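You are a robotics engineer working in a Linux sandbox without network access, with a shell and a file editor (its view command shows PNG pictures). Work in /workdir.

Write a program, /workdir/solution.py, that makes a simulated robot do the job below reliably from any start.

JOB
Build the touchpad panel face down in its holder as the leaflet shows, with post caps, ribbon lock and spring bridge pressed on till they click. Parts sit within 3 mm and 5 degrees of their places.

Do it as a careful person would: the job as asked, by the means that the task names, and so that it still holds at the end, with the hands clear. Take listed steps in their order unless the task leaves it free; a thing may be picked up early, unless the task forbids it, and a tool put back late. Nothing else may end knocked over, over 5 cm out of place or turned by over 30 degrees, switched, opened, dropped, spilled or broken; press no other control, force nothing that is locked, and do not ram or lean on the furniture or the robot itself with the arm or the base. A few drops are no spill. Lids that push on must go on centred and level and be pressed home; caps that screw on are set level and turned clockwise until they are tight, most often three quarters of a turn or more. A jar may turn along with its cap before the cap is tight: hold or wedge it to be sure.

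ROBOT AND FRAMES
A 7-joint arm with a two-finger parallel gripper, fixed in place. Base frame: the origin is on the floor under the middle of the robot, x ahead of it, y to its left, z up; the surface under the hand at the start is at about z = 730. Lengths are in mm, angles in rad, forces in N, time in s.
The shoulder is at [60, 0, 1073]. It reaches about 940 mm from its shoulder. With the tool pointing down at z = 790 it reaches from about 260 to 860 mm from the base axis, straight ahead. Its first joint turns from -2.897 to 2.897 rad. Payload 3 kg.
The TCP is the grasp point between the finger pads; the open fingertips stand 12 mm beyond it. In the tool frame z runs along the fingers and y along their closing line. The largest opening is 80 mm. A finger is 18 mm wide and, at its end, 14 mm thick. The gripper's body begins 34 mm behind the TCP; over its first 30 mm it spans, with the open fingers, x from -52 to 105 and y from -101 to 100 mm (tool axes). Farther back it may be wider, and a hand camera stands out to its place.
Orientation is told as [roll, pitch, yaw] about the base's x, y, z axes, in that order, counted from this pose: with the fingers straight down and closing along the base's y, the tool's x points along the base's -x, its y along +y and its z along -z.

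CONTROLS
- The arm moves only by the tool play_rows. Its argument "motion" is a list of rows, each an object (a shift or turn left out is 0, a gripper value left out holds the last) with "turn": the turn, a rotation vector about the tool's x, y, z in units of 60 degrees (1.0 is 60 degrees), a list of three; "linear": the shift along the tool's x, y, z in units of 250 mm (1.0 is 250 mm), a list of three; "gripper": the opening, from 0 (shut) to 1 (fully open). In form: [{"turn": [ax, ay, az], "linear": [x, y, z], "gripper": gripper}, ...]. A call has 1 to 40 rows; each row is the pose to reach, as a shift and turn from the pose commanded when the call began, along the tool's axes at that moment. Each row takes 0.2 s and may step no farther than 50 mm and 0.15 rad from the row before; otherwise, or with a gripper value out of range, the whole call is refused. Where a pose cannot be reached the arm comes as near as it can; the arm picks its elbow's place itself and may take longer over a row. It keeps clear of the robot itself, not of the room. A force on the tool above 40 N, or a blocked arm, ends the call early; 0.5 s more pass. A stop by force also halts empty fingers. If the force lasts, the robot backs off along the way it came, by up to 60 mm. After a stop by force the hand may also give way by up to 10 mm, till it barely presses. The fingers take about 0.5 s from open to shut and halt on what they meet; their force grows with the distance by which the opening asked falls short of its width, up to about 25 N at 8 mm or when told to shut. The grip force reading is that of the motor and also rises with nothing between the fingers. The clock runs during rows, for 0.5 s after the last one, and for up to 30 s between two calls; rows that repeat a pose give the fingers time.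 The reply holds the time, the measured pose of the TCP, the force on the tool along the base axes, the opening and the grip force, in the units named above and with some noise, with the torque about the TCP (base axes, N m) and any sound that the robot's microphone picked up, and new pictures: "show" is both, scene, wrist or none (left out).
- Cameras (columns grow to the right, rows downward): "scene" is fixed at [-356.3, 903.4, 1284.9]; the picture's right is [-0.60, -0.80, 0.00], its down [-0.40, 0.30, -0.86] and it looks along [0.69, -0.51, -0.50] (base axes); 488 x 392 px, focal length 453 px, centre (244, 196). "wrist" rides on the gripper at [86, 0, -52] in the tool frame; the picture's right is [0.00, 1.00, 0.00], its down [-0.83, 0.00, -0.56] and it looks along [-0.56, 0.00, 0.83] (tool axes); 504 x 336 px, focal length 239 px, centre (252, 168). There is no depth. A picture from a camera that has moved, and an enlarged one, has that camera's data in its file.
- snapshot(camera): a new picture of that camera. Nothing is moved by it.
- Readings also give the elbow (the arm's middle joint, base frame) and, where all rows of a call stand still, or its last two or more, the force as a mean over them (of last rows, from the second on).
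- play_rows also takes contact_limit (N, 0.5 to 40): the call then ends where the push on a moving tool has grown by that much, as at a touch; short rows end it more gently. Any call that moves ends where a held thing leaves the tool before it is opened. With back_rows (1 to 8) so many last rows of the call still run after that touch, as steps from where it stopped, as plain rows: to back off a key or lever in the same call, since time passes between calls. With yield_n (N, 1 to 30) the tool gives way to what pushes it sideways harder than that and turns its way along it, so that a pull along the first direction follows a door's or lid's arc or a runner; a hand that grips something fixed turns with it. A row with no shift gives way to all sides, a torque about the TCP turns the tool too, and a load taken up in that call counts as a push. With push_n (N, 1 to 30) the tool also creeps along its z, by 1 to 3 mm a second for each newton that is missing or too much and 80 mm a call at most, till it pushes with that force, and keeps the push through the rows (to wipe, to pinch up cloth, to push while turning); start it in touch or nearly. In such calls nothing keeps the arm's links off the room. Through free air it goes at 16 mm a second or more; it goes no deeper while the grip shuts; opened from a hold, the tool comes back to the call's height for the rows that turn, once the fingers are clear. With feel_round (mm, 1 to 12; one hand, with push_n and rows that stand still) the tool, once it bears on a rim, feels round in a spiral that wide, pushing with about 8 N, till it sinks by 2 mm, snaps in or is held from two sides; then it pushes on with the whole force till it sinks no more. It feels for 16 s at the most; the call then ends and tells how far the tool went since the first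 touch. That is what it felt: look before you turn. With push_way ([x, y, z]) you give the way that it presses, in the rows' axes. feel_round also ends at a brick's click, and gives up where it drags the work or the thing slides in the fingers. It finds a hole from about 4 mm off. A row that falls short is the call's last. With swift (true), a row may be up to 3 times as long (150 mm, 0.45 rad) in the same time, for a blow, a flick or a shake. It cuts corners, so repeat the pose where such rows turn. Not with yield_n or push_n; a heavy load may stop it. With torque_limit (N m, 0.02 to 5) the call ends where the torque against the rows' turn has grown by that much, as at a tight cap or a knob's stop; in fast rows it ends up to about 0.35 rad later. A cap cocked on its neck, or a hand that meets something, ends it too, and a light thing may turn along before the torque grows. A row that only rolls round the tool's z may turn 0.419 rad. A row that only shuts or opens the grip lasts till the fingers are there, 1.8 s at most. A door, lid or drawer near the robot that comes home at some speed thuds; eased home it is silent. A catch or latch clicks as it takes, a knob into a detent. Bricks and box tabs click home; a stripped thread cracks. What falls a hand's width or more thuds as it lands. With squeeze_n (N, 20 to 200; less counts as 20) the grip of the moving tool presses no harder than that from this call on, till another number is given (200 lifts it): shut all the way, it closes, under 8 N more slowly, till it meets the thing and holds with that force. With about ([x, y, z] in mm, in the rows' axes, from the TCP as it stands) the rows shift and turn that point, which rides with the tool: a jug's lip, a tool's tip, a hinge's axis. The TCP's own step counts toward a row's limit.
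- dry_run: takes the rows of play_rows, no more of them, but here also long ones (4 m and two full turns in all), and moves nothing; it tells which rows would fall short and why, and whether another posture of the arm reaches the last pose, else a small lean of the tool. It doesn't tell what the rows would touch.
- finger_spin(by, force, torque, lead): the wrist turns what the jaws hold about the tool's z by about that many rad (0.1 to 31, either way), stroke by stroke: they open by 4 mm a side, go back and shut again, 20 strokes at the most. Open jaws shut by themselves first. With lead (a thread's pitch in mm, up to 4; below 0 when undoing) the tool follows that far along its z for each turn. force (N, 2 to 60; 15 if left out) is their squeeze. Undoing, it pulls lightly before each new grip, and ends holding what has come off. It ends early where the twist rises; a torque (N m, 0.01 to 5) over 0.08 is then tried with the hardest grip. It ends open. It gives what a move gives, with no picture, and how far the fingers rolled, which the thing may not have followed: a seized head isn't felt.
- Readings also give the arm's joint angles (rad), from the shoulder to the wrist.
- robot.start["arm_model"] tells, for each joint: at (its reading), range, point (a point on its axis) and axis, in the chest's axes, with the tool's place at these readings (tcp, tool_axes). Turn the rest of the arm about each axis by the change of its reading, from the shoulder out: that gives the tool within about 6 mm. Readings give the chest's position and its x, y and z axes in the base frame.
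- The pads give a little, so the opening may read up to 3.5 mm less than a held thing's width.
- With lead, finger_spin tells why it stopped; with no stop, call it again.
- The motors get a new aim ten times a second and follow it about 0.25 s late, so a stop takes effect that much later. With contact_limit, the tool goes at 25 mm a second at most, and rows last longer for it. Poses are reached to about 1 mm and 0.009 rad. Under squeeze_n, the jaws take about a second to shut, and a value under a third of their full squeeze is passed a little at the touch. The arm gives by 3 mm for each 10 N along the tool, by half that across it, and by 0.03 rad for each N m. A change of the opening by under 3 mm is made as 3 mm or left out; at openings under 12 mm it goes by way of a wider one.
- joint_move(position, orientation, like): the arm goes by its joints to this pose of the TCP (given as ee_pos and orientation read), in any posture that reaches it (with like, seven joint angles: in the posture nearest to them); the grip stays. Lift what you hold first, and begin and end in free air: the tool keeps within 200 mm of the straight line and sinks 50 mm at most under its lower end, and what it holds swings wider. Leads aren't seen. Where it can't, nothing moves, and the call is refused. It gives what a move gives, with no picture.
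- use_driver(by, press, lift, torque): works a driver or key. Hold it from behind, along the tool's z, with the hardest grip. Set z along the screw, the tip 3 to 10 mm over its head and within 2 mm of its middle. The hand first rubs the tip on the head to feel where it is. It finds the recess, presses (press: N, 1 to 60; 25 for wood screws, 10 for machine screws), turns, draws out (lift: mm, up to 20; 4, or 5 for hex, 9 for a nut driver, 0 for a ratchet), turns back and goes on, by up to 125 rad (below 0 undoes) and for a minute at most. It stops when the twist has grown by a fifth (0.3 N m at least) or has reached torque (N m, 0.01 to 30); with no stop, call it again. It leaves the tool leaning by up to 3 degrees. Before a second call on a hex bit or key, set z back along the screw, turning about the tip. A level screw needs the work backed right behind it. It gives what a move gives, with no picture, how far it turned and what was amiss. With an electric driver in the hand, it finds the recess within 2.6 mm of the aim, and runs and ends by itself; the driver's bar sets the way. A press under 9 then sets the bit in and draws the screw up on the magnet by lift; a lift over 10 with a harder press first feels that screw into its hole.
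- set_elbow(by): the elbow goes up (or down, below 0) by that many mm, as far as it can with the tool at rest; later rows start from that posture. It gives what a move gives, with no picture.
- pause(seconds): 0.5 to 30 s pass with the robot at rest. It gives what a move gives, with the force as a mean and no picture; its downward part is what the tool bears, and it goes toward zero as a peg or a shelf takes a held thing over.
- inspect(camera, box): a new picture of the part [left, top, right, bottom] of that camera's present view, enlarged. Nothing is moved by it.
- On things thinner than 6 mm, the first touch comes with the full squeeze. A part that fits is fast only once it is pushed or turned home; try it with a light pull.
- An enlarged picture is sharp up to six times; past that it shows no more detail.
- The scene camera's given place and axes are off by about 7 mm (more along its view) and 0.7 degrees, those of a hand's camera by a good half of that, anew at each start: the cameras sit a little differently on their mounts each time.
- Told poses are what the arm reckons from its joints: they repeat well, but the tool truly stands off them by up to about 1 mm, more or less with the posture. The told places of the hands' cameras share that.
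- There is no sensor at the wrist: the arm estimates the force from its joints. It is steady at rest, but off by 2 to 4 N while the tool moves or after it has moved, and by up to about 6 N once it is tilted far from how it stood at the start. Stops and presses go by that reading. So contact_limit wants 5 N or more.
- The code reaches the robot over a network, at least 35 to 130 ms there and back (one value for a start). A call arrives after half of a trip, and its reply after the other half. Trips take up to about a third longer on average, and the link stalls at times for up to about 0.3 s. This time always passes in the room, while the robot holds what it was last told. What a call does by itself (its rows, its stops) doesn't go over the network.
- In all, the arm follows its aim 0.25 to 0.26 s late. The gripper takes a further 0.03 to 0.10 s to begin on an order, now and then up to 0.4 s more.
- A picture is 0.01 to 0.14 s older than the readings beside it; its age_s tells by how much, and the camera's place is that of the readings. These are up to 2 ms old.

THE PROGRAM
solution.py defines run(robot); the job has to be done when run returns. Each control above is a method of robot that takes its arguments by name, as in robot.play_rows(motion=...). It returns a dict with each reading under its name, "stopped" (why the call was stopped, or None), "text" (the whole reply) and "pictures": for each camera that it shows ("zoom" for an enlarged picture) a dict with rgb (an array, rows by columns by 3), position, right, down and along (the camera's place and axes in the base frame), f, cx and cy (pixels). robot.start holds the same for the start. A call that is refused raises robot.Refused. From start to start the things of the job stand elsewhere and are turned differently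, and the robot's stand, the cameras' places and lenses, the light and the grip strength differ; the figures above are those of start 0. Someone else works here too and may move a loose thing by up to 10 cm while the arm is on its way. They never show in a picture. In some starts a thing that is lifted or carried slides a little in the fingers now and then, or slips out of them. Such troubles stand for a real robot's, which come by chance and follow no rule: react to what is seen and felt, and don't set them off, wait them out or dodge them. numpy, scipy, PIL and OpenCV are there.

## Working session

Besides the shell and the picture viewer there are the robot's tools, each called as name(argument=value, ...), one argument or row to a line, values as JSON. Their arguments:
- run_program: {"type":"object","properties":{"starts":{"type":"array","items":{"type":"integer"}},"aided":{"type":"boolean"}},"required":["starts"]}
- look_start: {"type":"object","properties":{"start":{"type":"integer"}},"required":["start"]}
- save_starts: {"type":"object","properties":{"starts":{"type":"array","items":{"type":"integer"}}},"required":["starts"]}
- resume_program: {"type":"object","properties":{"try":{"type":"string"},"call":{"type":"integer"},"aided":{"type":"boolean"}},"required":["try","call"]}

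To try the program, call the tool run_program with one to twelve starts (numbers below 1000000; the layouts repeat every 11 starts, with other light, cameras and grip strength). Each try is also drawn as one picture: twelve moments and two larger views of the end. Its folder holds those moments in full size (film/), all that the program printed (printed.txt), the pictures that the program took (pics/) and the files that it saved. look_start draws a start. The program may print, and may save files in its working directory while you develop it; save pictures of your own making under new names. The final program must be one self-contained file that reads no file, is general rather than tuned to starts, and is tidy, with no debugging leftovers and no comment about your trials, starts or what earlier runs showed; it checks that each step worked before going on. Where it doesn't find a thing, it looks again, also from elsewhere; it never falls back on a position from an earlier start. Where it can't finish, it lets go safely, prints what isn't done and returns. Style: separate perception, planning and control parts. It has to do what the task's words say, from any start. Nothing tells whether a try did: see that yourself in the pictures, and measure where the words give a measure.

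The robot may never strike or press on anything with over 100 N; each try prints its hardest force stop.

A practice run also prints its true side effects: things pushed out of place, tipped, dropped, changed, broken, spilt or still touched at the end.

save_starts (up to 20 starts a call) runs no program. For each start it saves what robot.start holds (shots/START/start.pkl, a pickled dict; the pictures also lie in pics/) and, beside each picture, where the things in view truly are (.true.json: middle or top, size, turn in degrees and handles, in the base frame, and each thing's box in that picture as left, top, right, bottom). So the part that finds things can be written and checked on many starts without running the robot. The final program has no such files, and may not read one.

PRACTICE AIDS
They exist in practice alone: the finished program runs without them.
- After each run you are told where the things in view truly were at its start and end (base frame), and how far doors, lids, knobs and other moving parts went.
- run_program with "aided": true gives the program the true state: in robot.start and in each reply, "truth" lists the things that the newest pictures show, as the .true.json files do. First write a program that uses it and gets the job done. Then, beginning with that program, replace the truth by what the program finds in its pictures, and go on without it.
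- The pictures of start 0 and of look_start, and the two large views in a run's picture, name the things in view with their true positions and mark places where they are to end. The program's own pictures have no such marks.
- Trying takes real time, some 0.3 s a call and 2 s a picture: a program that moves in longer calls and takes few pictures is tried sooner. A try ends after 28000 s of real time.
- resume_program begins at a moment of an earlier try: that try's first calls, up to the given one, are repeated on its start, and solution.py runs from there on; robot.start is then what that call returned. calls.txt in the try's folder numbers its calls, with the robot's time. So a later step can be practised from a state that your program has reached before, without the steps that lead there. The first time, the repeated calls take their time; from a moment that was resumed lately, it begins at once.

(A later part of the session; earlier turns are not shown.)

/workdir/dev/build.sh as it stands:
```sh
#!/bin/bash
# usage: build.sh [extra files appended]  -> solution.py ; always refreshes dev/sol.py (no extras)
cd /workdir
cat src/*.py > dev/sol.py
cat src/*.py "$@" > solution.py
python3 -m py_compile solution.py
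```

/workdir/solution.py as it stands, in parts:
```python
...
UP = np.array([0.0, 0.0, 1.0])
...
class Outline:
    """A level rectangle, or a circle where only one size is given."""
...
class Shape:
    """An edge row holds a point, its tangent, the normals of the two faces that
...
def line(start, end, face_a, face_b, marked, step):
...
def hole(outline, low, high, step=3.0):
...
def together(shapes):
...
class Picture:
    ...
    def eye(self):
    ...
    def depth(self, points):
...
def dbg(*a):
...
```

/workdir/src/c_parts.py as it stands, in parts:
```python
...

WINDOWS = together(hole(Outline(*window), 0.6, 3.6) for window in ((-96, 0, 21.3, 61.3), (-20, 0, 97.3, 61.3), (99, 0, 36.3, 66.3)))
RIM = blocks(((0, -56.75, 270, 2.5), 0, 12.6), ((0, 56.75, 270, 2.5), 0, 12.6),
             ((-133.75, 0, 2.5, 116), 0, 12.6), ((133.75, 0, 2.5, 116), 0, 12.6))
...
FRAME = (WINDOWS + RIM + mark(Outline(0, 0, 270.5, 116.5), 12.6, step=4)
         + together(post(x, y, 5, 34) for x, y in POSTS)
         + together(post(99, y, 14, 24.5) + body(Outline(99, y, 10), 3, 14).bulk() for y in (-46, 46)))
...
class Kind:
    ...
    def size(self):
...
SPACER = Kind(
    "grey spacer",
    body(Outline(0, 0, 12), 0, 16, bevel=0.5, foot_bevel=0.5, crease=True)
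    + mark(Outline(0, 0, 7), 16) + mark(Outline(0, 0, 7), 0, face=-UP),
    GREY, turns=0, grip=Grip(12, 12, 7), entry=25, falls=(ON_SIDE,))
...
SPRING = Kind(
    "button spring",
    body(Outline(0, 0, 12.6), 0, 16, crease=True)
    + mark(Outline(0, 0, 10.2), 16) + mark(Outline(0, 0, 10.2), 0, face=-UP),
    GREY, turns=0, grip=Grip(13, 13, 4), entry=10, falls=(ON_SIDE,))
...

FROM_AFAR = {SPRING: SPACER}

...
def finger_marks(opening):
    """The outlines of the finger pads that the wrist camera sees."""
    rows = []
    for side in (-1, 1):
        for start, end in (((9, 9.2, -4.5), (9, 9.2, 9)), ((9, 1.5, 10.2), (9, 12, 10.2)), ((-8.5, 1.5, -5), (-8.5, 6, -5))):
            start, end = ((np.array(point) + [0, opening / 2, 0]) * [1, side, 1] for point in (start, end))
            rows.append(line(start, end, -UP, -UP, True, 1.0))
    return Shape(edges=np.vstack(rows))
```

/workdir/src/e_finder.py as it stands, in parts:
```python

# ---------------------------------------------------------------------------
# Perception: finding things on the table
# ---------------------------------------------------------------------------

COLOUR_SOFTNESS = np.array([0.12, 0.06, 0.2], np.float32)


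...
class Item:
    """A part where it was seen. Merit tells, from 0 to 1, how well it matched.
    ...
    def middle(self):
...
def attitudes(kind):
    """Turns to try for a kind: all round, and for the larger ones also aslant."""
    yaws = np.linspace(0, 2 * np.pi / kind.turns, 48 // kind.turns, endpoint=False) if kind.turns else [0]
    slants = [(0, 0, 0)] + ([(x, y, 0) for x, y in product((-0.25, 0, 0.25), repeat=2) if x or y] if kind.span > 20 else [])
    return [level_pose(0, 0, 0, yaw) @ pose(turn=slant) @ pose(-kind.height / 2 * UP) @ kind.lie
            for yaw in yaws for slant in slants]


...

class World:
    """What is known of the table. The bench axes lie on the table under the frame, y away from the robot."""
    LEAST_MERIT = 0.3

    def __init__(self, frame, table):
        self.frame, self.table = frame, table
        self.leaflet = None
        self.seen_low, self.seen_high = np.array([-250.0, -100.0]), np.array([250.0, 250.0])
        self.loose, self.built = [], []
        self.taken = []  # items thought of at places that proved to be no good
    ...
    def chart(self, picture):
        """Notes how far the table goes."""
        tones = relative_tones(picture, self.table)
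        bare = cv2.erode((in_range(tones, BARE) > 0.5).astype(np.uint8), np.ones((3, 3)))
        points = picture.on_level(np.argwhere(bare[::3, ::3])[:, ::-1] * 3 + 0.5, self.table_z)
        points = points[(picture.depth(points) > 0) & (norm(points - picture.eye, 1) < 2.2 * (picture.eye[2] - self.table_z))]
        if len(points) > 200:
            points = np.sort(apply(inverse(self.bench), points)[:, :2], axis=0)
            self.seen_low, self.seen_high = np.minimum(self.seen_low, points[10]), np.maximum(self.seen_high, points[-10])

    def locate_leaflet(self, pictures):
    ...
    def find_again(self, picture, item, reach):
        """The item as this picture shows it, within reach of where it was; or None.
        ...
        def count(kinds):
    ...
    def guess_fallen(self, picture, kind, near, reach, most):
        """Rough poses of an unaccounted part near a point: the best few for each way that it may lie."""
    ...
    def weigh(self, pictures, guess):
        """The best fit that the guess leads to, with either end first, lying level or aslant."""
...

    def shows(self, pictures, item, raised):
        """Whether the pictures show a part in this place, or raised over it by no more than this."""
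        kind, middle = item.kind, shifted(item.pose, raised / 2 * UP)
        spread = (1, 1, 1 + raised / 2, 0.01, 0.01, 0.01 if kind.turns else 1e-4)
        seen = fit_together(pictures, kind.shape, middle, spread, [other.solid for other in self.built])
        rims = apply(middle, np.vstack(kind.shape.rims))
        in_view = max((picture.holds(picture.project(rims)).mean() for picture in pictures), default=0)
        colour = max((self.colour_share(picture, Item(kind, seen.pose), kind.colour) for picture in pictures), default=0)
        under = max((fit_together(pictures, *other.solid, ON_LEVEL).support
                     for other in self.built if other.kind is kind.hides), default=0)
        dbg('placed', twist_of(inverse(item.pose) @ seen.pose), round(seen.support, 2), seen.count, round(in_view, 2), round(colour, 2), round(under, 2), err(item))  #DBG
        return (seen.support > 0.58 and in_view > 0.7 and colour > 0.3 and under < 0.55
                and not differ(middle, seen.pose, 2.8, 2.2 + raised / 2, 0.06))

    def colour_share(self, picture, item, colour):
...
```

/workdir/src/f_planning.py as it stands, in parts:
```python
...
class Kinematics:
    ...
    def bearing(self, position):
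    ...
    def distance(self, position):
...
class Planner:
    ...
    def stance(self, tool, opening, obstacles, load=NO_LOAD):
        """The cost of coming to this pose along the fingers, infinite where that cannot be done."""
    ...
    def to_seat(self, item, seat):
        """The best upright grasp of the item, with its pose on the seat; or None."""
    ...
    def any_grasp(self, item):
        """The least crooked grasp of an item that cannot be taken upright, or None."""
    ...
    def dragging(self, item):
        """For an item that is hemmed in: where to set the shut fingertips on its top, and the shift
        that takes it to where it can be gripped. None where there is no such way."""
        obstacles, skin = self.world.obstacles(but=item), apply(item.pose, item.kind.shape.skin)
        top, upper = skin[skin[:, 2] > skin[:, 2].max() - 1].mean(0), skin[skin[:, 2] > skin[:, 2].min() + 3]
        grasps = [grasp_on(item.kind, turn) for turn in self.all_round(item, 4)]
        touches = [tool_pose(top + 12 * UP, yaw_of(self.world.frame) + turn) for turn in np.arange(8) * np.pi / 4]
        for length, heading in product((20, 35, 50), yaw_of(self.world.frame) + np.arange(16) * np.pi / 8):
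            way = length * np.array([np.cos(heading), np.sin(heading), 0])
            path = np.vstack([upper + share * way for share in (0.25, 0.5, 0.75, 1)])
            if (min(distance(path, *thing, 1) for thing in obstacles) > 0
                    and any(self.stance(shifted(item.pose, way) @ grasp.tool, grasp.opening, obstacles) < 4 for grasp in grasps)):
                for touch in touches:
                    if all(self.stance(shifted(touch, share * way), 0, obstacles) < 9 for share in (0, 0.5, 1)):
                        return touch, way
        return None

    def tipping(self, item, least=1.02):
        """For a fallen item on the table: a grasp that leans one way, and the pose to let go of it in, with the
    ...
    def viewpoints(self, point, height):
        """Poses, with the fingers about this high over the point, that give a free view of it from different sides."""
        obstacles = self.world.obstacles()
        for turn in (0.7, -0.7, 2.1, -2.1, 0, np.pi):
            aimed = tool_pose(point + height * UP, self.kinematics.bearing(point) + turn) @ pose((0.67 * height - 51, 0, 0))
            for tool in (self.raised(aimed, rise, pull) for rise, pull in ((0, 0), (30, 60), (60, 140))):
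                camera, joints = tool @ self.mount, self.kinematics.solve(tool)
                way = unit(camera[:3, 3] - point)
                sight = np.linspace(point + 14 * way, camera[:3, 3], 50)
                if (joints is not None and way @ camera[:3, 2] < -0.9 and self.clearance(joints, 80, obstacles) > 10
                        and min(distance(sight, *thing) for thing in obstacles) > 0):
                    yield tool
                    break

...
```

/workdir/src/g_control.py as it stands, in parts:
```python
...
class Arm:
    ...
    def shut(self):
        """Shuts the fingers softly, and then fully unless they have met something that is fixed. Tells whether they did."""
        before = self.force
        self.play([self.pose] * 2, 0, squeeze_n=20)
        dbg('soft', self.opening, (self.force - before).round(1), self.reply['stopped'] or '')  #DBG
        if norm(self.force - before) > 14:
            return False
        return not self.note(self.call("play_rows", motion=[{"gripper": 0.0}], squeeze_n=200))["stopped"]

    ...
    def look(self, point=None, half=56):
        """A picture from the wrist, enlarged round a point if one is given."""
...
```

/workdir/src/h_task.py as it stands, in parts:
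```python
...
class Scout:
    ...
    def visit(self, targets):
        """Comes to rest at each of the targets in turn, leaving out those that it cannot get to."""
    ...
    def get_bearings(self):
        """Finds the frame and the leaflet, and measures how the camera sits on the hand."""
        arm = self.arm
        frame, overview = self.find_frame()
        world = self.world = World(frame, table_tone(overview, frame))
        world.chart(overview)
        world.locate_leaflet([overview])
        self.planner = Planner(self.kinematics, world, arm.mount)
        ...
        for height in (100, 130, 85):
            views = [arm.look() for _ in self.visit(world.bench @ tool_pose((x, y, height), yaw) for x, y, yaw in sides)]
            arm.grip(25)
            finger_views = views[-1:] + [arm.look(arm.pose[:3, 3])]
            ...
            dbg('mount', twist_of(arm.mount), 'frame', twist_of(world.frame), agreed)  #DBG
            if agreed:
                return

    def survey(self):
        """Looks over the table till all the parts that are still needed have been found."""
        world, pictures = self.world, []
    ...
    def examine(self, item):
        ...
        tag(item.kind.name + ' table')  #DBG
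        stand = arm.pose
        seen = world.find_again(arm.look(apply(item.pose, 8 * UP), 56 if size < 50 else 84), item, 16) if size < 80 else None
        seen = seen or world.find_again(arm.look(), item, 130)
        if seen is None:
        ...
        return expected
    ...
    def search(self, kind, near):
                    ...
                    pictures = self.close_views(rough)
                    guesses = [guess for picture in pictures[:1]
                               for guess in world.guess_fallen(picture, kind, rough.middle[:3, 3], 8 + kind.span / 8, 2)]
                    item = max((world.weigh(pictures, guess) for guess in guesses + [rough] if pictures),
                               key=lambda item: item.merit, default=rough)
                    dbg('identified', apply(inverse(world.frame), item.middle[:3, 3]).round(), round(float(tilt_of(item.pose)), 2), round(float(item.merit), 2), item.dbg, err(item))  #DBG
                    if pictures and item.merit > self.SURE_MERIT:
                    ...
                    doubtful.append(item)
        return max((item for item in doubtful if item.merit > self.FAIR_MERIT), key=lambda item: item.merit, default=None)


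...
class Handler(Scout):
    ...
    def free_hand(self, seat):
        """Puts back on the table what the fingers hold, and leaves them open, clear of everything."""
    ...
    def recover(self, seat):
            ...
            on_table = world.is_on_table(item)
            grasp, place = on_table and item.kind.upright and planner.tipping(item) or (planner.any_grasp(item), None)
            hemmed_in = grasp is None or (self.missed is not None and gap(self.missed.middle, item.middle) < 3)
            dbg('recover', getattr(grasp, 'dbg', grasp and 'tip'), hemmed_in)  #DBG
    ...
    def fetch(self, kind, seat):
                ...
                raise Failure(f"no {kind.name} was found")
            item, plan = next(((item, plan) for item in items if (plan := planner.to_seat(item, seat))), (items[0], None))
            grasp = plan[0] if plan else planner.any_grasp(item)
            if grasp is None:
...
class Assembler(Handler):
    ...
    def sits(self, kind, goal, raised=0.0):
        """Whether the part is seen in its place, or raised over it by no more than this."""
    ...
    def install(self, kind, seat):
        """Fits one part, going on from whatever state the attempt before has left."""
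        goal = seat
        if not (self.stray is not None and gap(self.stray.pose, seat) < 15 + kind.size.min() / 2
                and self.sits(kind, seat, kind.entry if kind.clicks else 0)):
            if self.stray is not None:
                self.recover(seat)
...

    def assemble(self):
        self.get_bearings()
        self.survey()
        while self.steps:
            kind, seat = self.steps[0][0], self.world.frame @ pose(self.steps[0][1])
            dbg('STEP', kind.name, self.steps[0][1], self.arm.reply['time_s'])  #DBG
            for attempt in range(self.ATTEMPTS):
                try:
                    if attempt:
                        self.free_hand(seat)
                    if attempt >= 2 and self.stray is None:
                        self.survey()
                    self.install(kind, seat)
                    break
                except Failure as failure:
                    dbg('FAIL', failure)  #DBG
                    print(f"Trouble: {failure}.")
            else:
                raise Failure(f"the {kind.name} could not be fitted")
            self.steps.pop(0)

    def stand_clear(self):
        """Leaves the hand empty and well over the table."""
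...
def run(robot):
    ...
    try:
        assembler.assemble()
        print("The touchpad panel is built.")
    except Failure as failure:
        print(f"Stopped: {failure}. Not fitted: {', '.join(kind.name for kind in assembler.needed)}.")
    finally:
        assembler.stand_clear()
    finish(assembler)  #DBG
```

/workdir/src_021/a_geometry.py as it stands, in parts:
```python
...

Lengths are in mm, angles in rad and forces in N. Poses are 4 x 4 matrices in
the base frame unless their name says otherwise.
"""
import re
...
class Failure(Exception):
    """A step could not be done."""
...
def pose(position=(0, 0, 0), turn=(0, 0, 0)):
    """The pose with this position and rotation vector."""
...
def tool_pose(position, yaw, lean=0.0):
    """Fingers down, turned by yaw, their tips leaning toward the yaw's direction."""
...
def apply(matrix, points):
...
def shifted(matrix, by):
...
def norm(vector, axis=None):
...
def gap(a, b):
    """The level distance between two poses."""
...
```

```bash
cd /workdir; cp -r src dev/src_029; python3 - <<'EOF'
def sub(p,pairs):
    s=open(p).read()
    for a,b in pairs:
        assert s.count(a)==1,(p,a)
        s=s.replace(a,b)
    open(p,'w').write(s)
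sub('src/a_geometry.py',[('''Lengths are in mm, angles in rad and forces in N. Poses are 4 x 4 matrices in
the base frame unless their name says otherwise.
''','''Perception fits edge models of the parts to pictures from the wrist (World).
Planning picks grasps and routes that keep clear of what was seen (Planner).
Control turns poses into calls of the robot (Arm). The job itself, with its
checks and its ways of recovering, is put together from these (Assembler).

Lengths are in mm, angles in rad and forces in N. Poses are 4 x 4 matrices in
the base frame unless their name says otherwise.
''')])
sub('src/c_parts.py',[
('''WINDOWS = together(hole(Outline(*window), 0.6, 3.6) for window in ((-96, 0, 21.3, 61.3), (-20, 0, 97.3, 61.3), (99, 0, 36.3, 66.3)))''',
'''WINDOWS = together(hole(Outline(*window), 0.6, 3.6)
                   for window in ((-96, 0, 21.3, 61.3), (-20, 0, 97.3, 61.3), (99, 0, 36.3, 66.3)))'''),
('''    rows = []
    for side in (-1, 1):
        for start, end in (((9, 9.2, -4.5), (9, 9.2, 9)), ((9, 1.5, 10.2), (9, 12, 10.2)), ((-8.5, 1.5, -5), (-8.5, 6, -5))):
            start, end = ((np.array(point) + [0, opening / 2, 0]) * [1, side, 1] for point in (start, end))
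            rows.append(line(start, end, -UP, -UP, True, 1.0))
    return Shape(edges=np.vstack(rows))''',
'''    ends = np.array([[(9, 9.2, -4.5), (9, 9.2, 9)], [(9, 1.5, 10.2), (9, 12, 10.2)], [(-8.5, 1.5, -5), (-8.5, 6, -5)]])
    return Shape(edges=np.vstack([line(start, end, -UP, -UP, True, 1.0) for side in (-1, 1)
                                  for start, end in (ends + [0, opening / 2, 0]) * [1, side, 1]]))'''),
('''FROM_AFAR = {SPRING: SPACER}''','''# Kinds that look like another one from afar.
FROM_AFAR = {SPRING: SPACER}'''),
])
sub('src/e_finder.py',[
('''    slants = [(0, 0, 0)] + ([(x, y, 0) for x, y in product((-0.25, 0, 0.25), repeat=2) if x or y] if kind.span > 20 else [])
''','''    slants = list(product((0, -0.25, 0.25), (0, -0.25, 0.25), [0])) if kind.span > 20 else [(0, 0, 0)]
'''),
('''        points = points[(picture.depth(points) > 0) & (norm(points - picture.eye, 1) < 2.2 * (picture.eye[2] - self.table_z))]
''','''        near = norm(points - picture.eye, 1) < 2.2 * (picture.eye[2] - self.table_z)
        points = points[near & (picture.depth(points) > 0)]
'''),
('''            self.seen_low, self.seen_high = np.minimum(self.seen_low, points[10]), np.maximum(self.seen_high, points[-10])
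''','''            self.seen_low = np.minimum(self.seen_low, points[10])
            self.seen_high = np.maximum(self.seen_high, points[-10])
'''),
('''        colour = max((self.colour_share(picture, Item(kind, seen.pose), kind.colour) for picture in pictures), default=0)
''','''        colour = max((self.colour_share(view, Item(kind, seen.pose), kind.colour) for view in pictures), default=0)
'''),
('''class World:
''','''# ---------------------------------------------------------------------------
# Perception: what is known of the table
# ---------------------------------------------------------------------------

class World:
'''),
('''    """What is known of the table. The bench axes lie on the table under the frame, y away from the robot."""''',
 '''    """The frame, the leaflet and the parts. The bench axes lie on the table under the frame, y away from the robot."""'''),
])
sub('src/f_planning.py',[
('''            if (min(distance(path, *thing, 1) for thing in obstacles) > 0
                    and any(self.stance(shifted(item.pose, way) @ grasp.tool, grasp.opening, obstacles) < 4 for grasp in grasps)):
''','''            moved = shifted(item.pose, way)
            if (min(distance(path, *thing, 1) for thing in obstacles) > 0
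                    and any(self.stance(moved @ grasp.tool, grasp.opening, obstacles) < 4 for grasp in grasps)):
'''),
('''            aimed = tool_pose(point + height * UP, self.kinematics.bearing(point) + turn) @ pose((0.67 * height - 51, 0, 0))
''','''            over = tool_pose(point + height * UP, self.kinematics.bearing(point) + turn)
            aimed = over @ pose((0.67 * height - 51, 0, 0))  # the camera looks back across the fingers
'''),
])
sub('src/g_control.py',[
('''"""Shuts the fingers softly, and then fully unless they have met something that is fixed. Tells whether they did."""''',
 '''"""Shuts the fingers softly, then fully unless they have met something fixed. Tells whether they did."""''')])
sub('src/h_task.py',[
('''            views = [arm.look() for _ in self.visit(world.bench @ tool_pose((x, y, height), yaw) for x, y, yaw in sides)]
''','''            stands = [world.bench @ tool_pose((x, y, height), yaw) for x, y, yaw in sides]
            views = [arm.look() for _ in self.visit(stands)]
'''),
('''            if agreed:
                return

''','''            if agreed:
                return
        raise Failure("the pictures of the frame do not agree with each other")

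'''),
('''        stand = arm.pose
        seen = world.find_again(arm.look(apply(item.pose, 8 * UP), 56 if size < 50 else 84), item, 16) if size < 80 else None
''','''        stand, seen = arm.pose, None
        if size < 80:
            seen = world.find_again(arm.look(apply(item.pose, 8 * UP), 56 if size < 50 else 84), item, 16)
'''),
('''                    guesses = [guess for picture in pictures[:1]
                               for guess in world.guess_fallen(picture, kind, rough.middle[:3, 3], 8 + kind.span / 8, 2)]
                    item = max((world.weigh(pictures, guess) for guess in guesses + [rough] if pictures),
                               key=lambda item: item.merit, default=rough)
''','''                    item = world.identify(pictures, kind, rough) if pictures else rough
'''),
('''        return max((item for item in doubtful if item.merit > self.FAIR_MERIT), key=lambda item: item.merit, default=None)
''','''        fair = [item for item in doubtful if item.merit > self.FAIR_MERIT]
        return max(fair, key=lambda item: item.merit, default=None)
'''),
('''            item, plan = next(((item, plan) for item in items if (plan := planner.to_seat(item, seat))), (items[0], None))
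''','''            planned = ((item, plan) for item in items if (plan := planner.to_seat(item, seat)))
            item, plan = next(planned, (items[0], None))
'''),
('''            grasp, place = on_table and item.kind.upright and planner.tipping(item) or (planner.any_grasp(item), None)
''','''            tipping = planner.tipping(item) if on_table and item.kind.upright else None
            grasp, place = tipping or (planner.any_grasp(item), None)
'''),
('''        goal = seat
        if not (self.stray is not None and gap(self.stray.pose, seat) < 15 + kind.size.min() / 2
                and self.sits(kind, seat, kind.entry if kind.clicks else 0)):
''','''        goal = seat
        left_there = self.stray is not None and gap(self.stray.pose, seat) < 15 + kind.size.min() / 2
        if not (left_there and self.sits(kind, seat, kind.entry if kind.clicks else 0)):
'''),
('''    def assemble(self):
        self.get_bearings()
        self.survey()
        while self.steps:
            kind, seat = self.steps[0][0], self.world.frame @ pose(self.steps[0][1])
            dbg('STEP', kind.name, self.steps[0][1], self.arm.reply['time_s'])  #DBG
            for attempt in range(self.ATTEMPTS):
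                try:
                    if attempt:
                        self.free_hand(seat)
                    if attempt >= 2 and self.stray is None:
                        self.survey()
                    self.install(kind, seat)
                    break
                except Failure as failure:
                    dbg('FAIL', failure)  #DBG
                    print(f"Trouble: {failure}.")
            else:
                raise Failure(f"the {kind.name} could not be fitted")
            self.steps.pop(0)
''','''    def do_step(self, kind, seat):
        """Tries to fit a part till it sits, or the attempts are used up."""
        for attempt in range(self.ATTEMPTS):
            try:
                if attempt:
                    self.free_hand(seat)
                if attempt >= 2 and self.stray is None:
                    self.survey()
                self.install(kind, seat)
                return
            except Failure as failure:
                dbg('FAIL', failure)  #DBG
                print(f"Trouble: {failure}.")
        raise Failure(f"the {kind.name} could not be fitted")

    def assemble(self):
        self.get_bearings()
        self.survey()
        while self.steps:
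            kind, place = self.steps[0]
            dbg('STEP', kind.name, place, self.arm.reply['time_s'])  #DBG
            self.do_step(kind, self.world.frame @ pose(place))
            self.steps.pop(0)
'''),
('''        assembler.assemble()
        print("The touchpad panel is built.")
    except Failure as failure:
        print(f"Stopped: {failure}. Not fitted: {', '.join(kind.name for kind in assembler.needed)}.")
    finally:
        assembler.stand_clear()
''','''        assembler.assemble()
        print("The touchpad panel is built.")
    except (Failure, np.linalg.LinAlgError) as failure:
        print(f"Stopped: {failure}. Not fitted: {', '.join(kind.name for kind in assembler.needed)}.")
    try:
        assembler.stand_clear()
    except Failure as failure:
        print(f"The hand may not be clear: {failure}.")
'''),
])
sub('src/e_finder.py',[('''    def shows(self, pictures, item, raised):''','''    def identify(self, pictures, kind, rough):
        """The best account of a roughly found part, from pictures taken close to it."""
        guesses = self.guess_fallen(pictures[0], kind, rough.middle[:3, 3], 8 + kind.span / 8, 2)
        return max((self.weigh(pictures, guess) for guess in guesses + [rough]), key=lambda item: item.merit)

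    def shows(self, pictures, item, raised):''')])
EOF
cat > dev/final.sh <<'EOF'
#!/bin/bash
# final build: no logging lines, no extras
cd /workdir
python3 - <<'PY'
import glob,re
s='\n\n\n'.join(open(f).read().strip('\n') for f in sorted(glob.glob('src/*.py')))+'\n'
s=''.join(l for l in s.splitlines(True) if '#DBG' not in l)
open('solution.py','w').write(s)
PY
python3 -m py_compile solution.py && awk 'length>120{print "long",FNR}' solution.py; wc -l solution.py
EOF
chmod +x dev/final.sh; dev/final.sh
python3 - <<'EOF'
import importlib.util,glob,numpy as np,sys,types
def load(n,s):
    m=types.ModuleType(n); sys.modules[n]=m; exec(s,m.__dict__); return m
new=load('new',open('/workdir/solution.py').read()); old=load('old',''.join(open(f).read() for f in sorted(glob.glob('/workdir/dev/src_029/*.py'))))
print(np.allclose(new.finger_marks(25).edges,old.finger_marks(25).edges),np.allclose(new.FRAME.edges,old.FRAME.edges))
for a,b in ((new.LENS,old.LENS),(new.CAP,old.CAP)): print(len(new.attitudes(a)),len(old.attitudes(b)))
EOF
tail -75 solution.py
```

```text
2211 solution.py
True True
216 216
1 1
        arm.ease(30)
        arm.draw_back(45, opening=60)
        if not self.clicked and height > 1.5:
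            raise Failure(f"the {kind.name} does not click")

    def sits(self, kind, goal, raised=0.0):
        """Whether the part is seen in its place, or raised over it by no more than this."""
        item = Item(kind, goal)
        picture = self.arm.look(apply(goal, 8 * UP), 84) if kind.size.max() < 50 else self.arm.look()
        return self.world.shows([picture], item, raised) or self.world.shows(self.close_views(item), item, raised)

    def install(self, kind, seat):
        """Fits one part, going on from whatever state the attempt before has left."""
        goal = seat
        left_there = self.stray is not None and gap(self.stray.pose, seat) < 15 + kind.size.min() / 2
        if not (left_there and self.sits(kind, seat, kind.entry if kind.clicks else 0)):
            if self.stray is not None:
                self.recover(seat)
            goal = self.fetch(kind, seat)
            self.clicks_before = self.arm.clicks
            goal = self.mount(goal)
        if kind.clicks and not self.clicked:
            self.press_home(kind, goal)
        self.arm.grip(60)
        if not self.sits(kind, goal):
            raise Failure(f"the {kind.name} does not sit in its place")
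        self.world.built.append(Item(kind, goal))
        self.stray = None

    def do_step(self, kind, seat):
        """Tries to fit a part till it sits, or the attempts are used up."""
        for attempt in range(self.ATTEMPTS):
            try:
                if attempt:
                    self.free_hand(seat)
                if attempt >= 2 and self.stray is None:
                    self.survey()
                self.install(kind, seat)
                return
            except Failure as failure:
                print(f"Trouble: {failure}.")
        raise Failure(f"the {kind.name} could not be fitted")

    def assemble(self):
        self.get_bearings()
        self.survey()
        while self.steps:
            kind, place = self.steps[0]
            self.do_step(kind, self.world.frame @ pose(place))
            self.steps.pop(0)

    def stand_clear(self):
        """Leaves the hand empty and well over the table."""
        if self.world is None:
            return
        try:
            self.free_hand(self.world.frame)
        except Failure:
            if self.hold is not None:
                self.arm.shift(-150 * UP, step=5, contact_limit=7)
                self.let_go()
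        self.arm.shift(50 * UP, opening=80)


def run(robot):
    assembler = Assembler(robot)
    try:
        assembler.assemble()
        print("The touchpad panel is built.")
    except (Failure, np.linalg.LinAlgError) as failure:
        print(f"Stopped: {failure}. Not fitted: {', '.join(kind.name for kind in assembler.needed)}.")
    try:
        assembler.stand_clear()
    except Failure as failure:
        print(f"The hand may not be clear: {failure}.")
```

```bash
cd /workdir; dev/build.sh dev/x_log.py dev/x_drop.py
```

```text
(no output)
```

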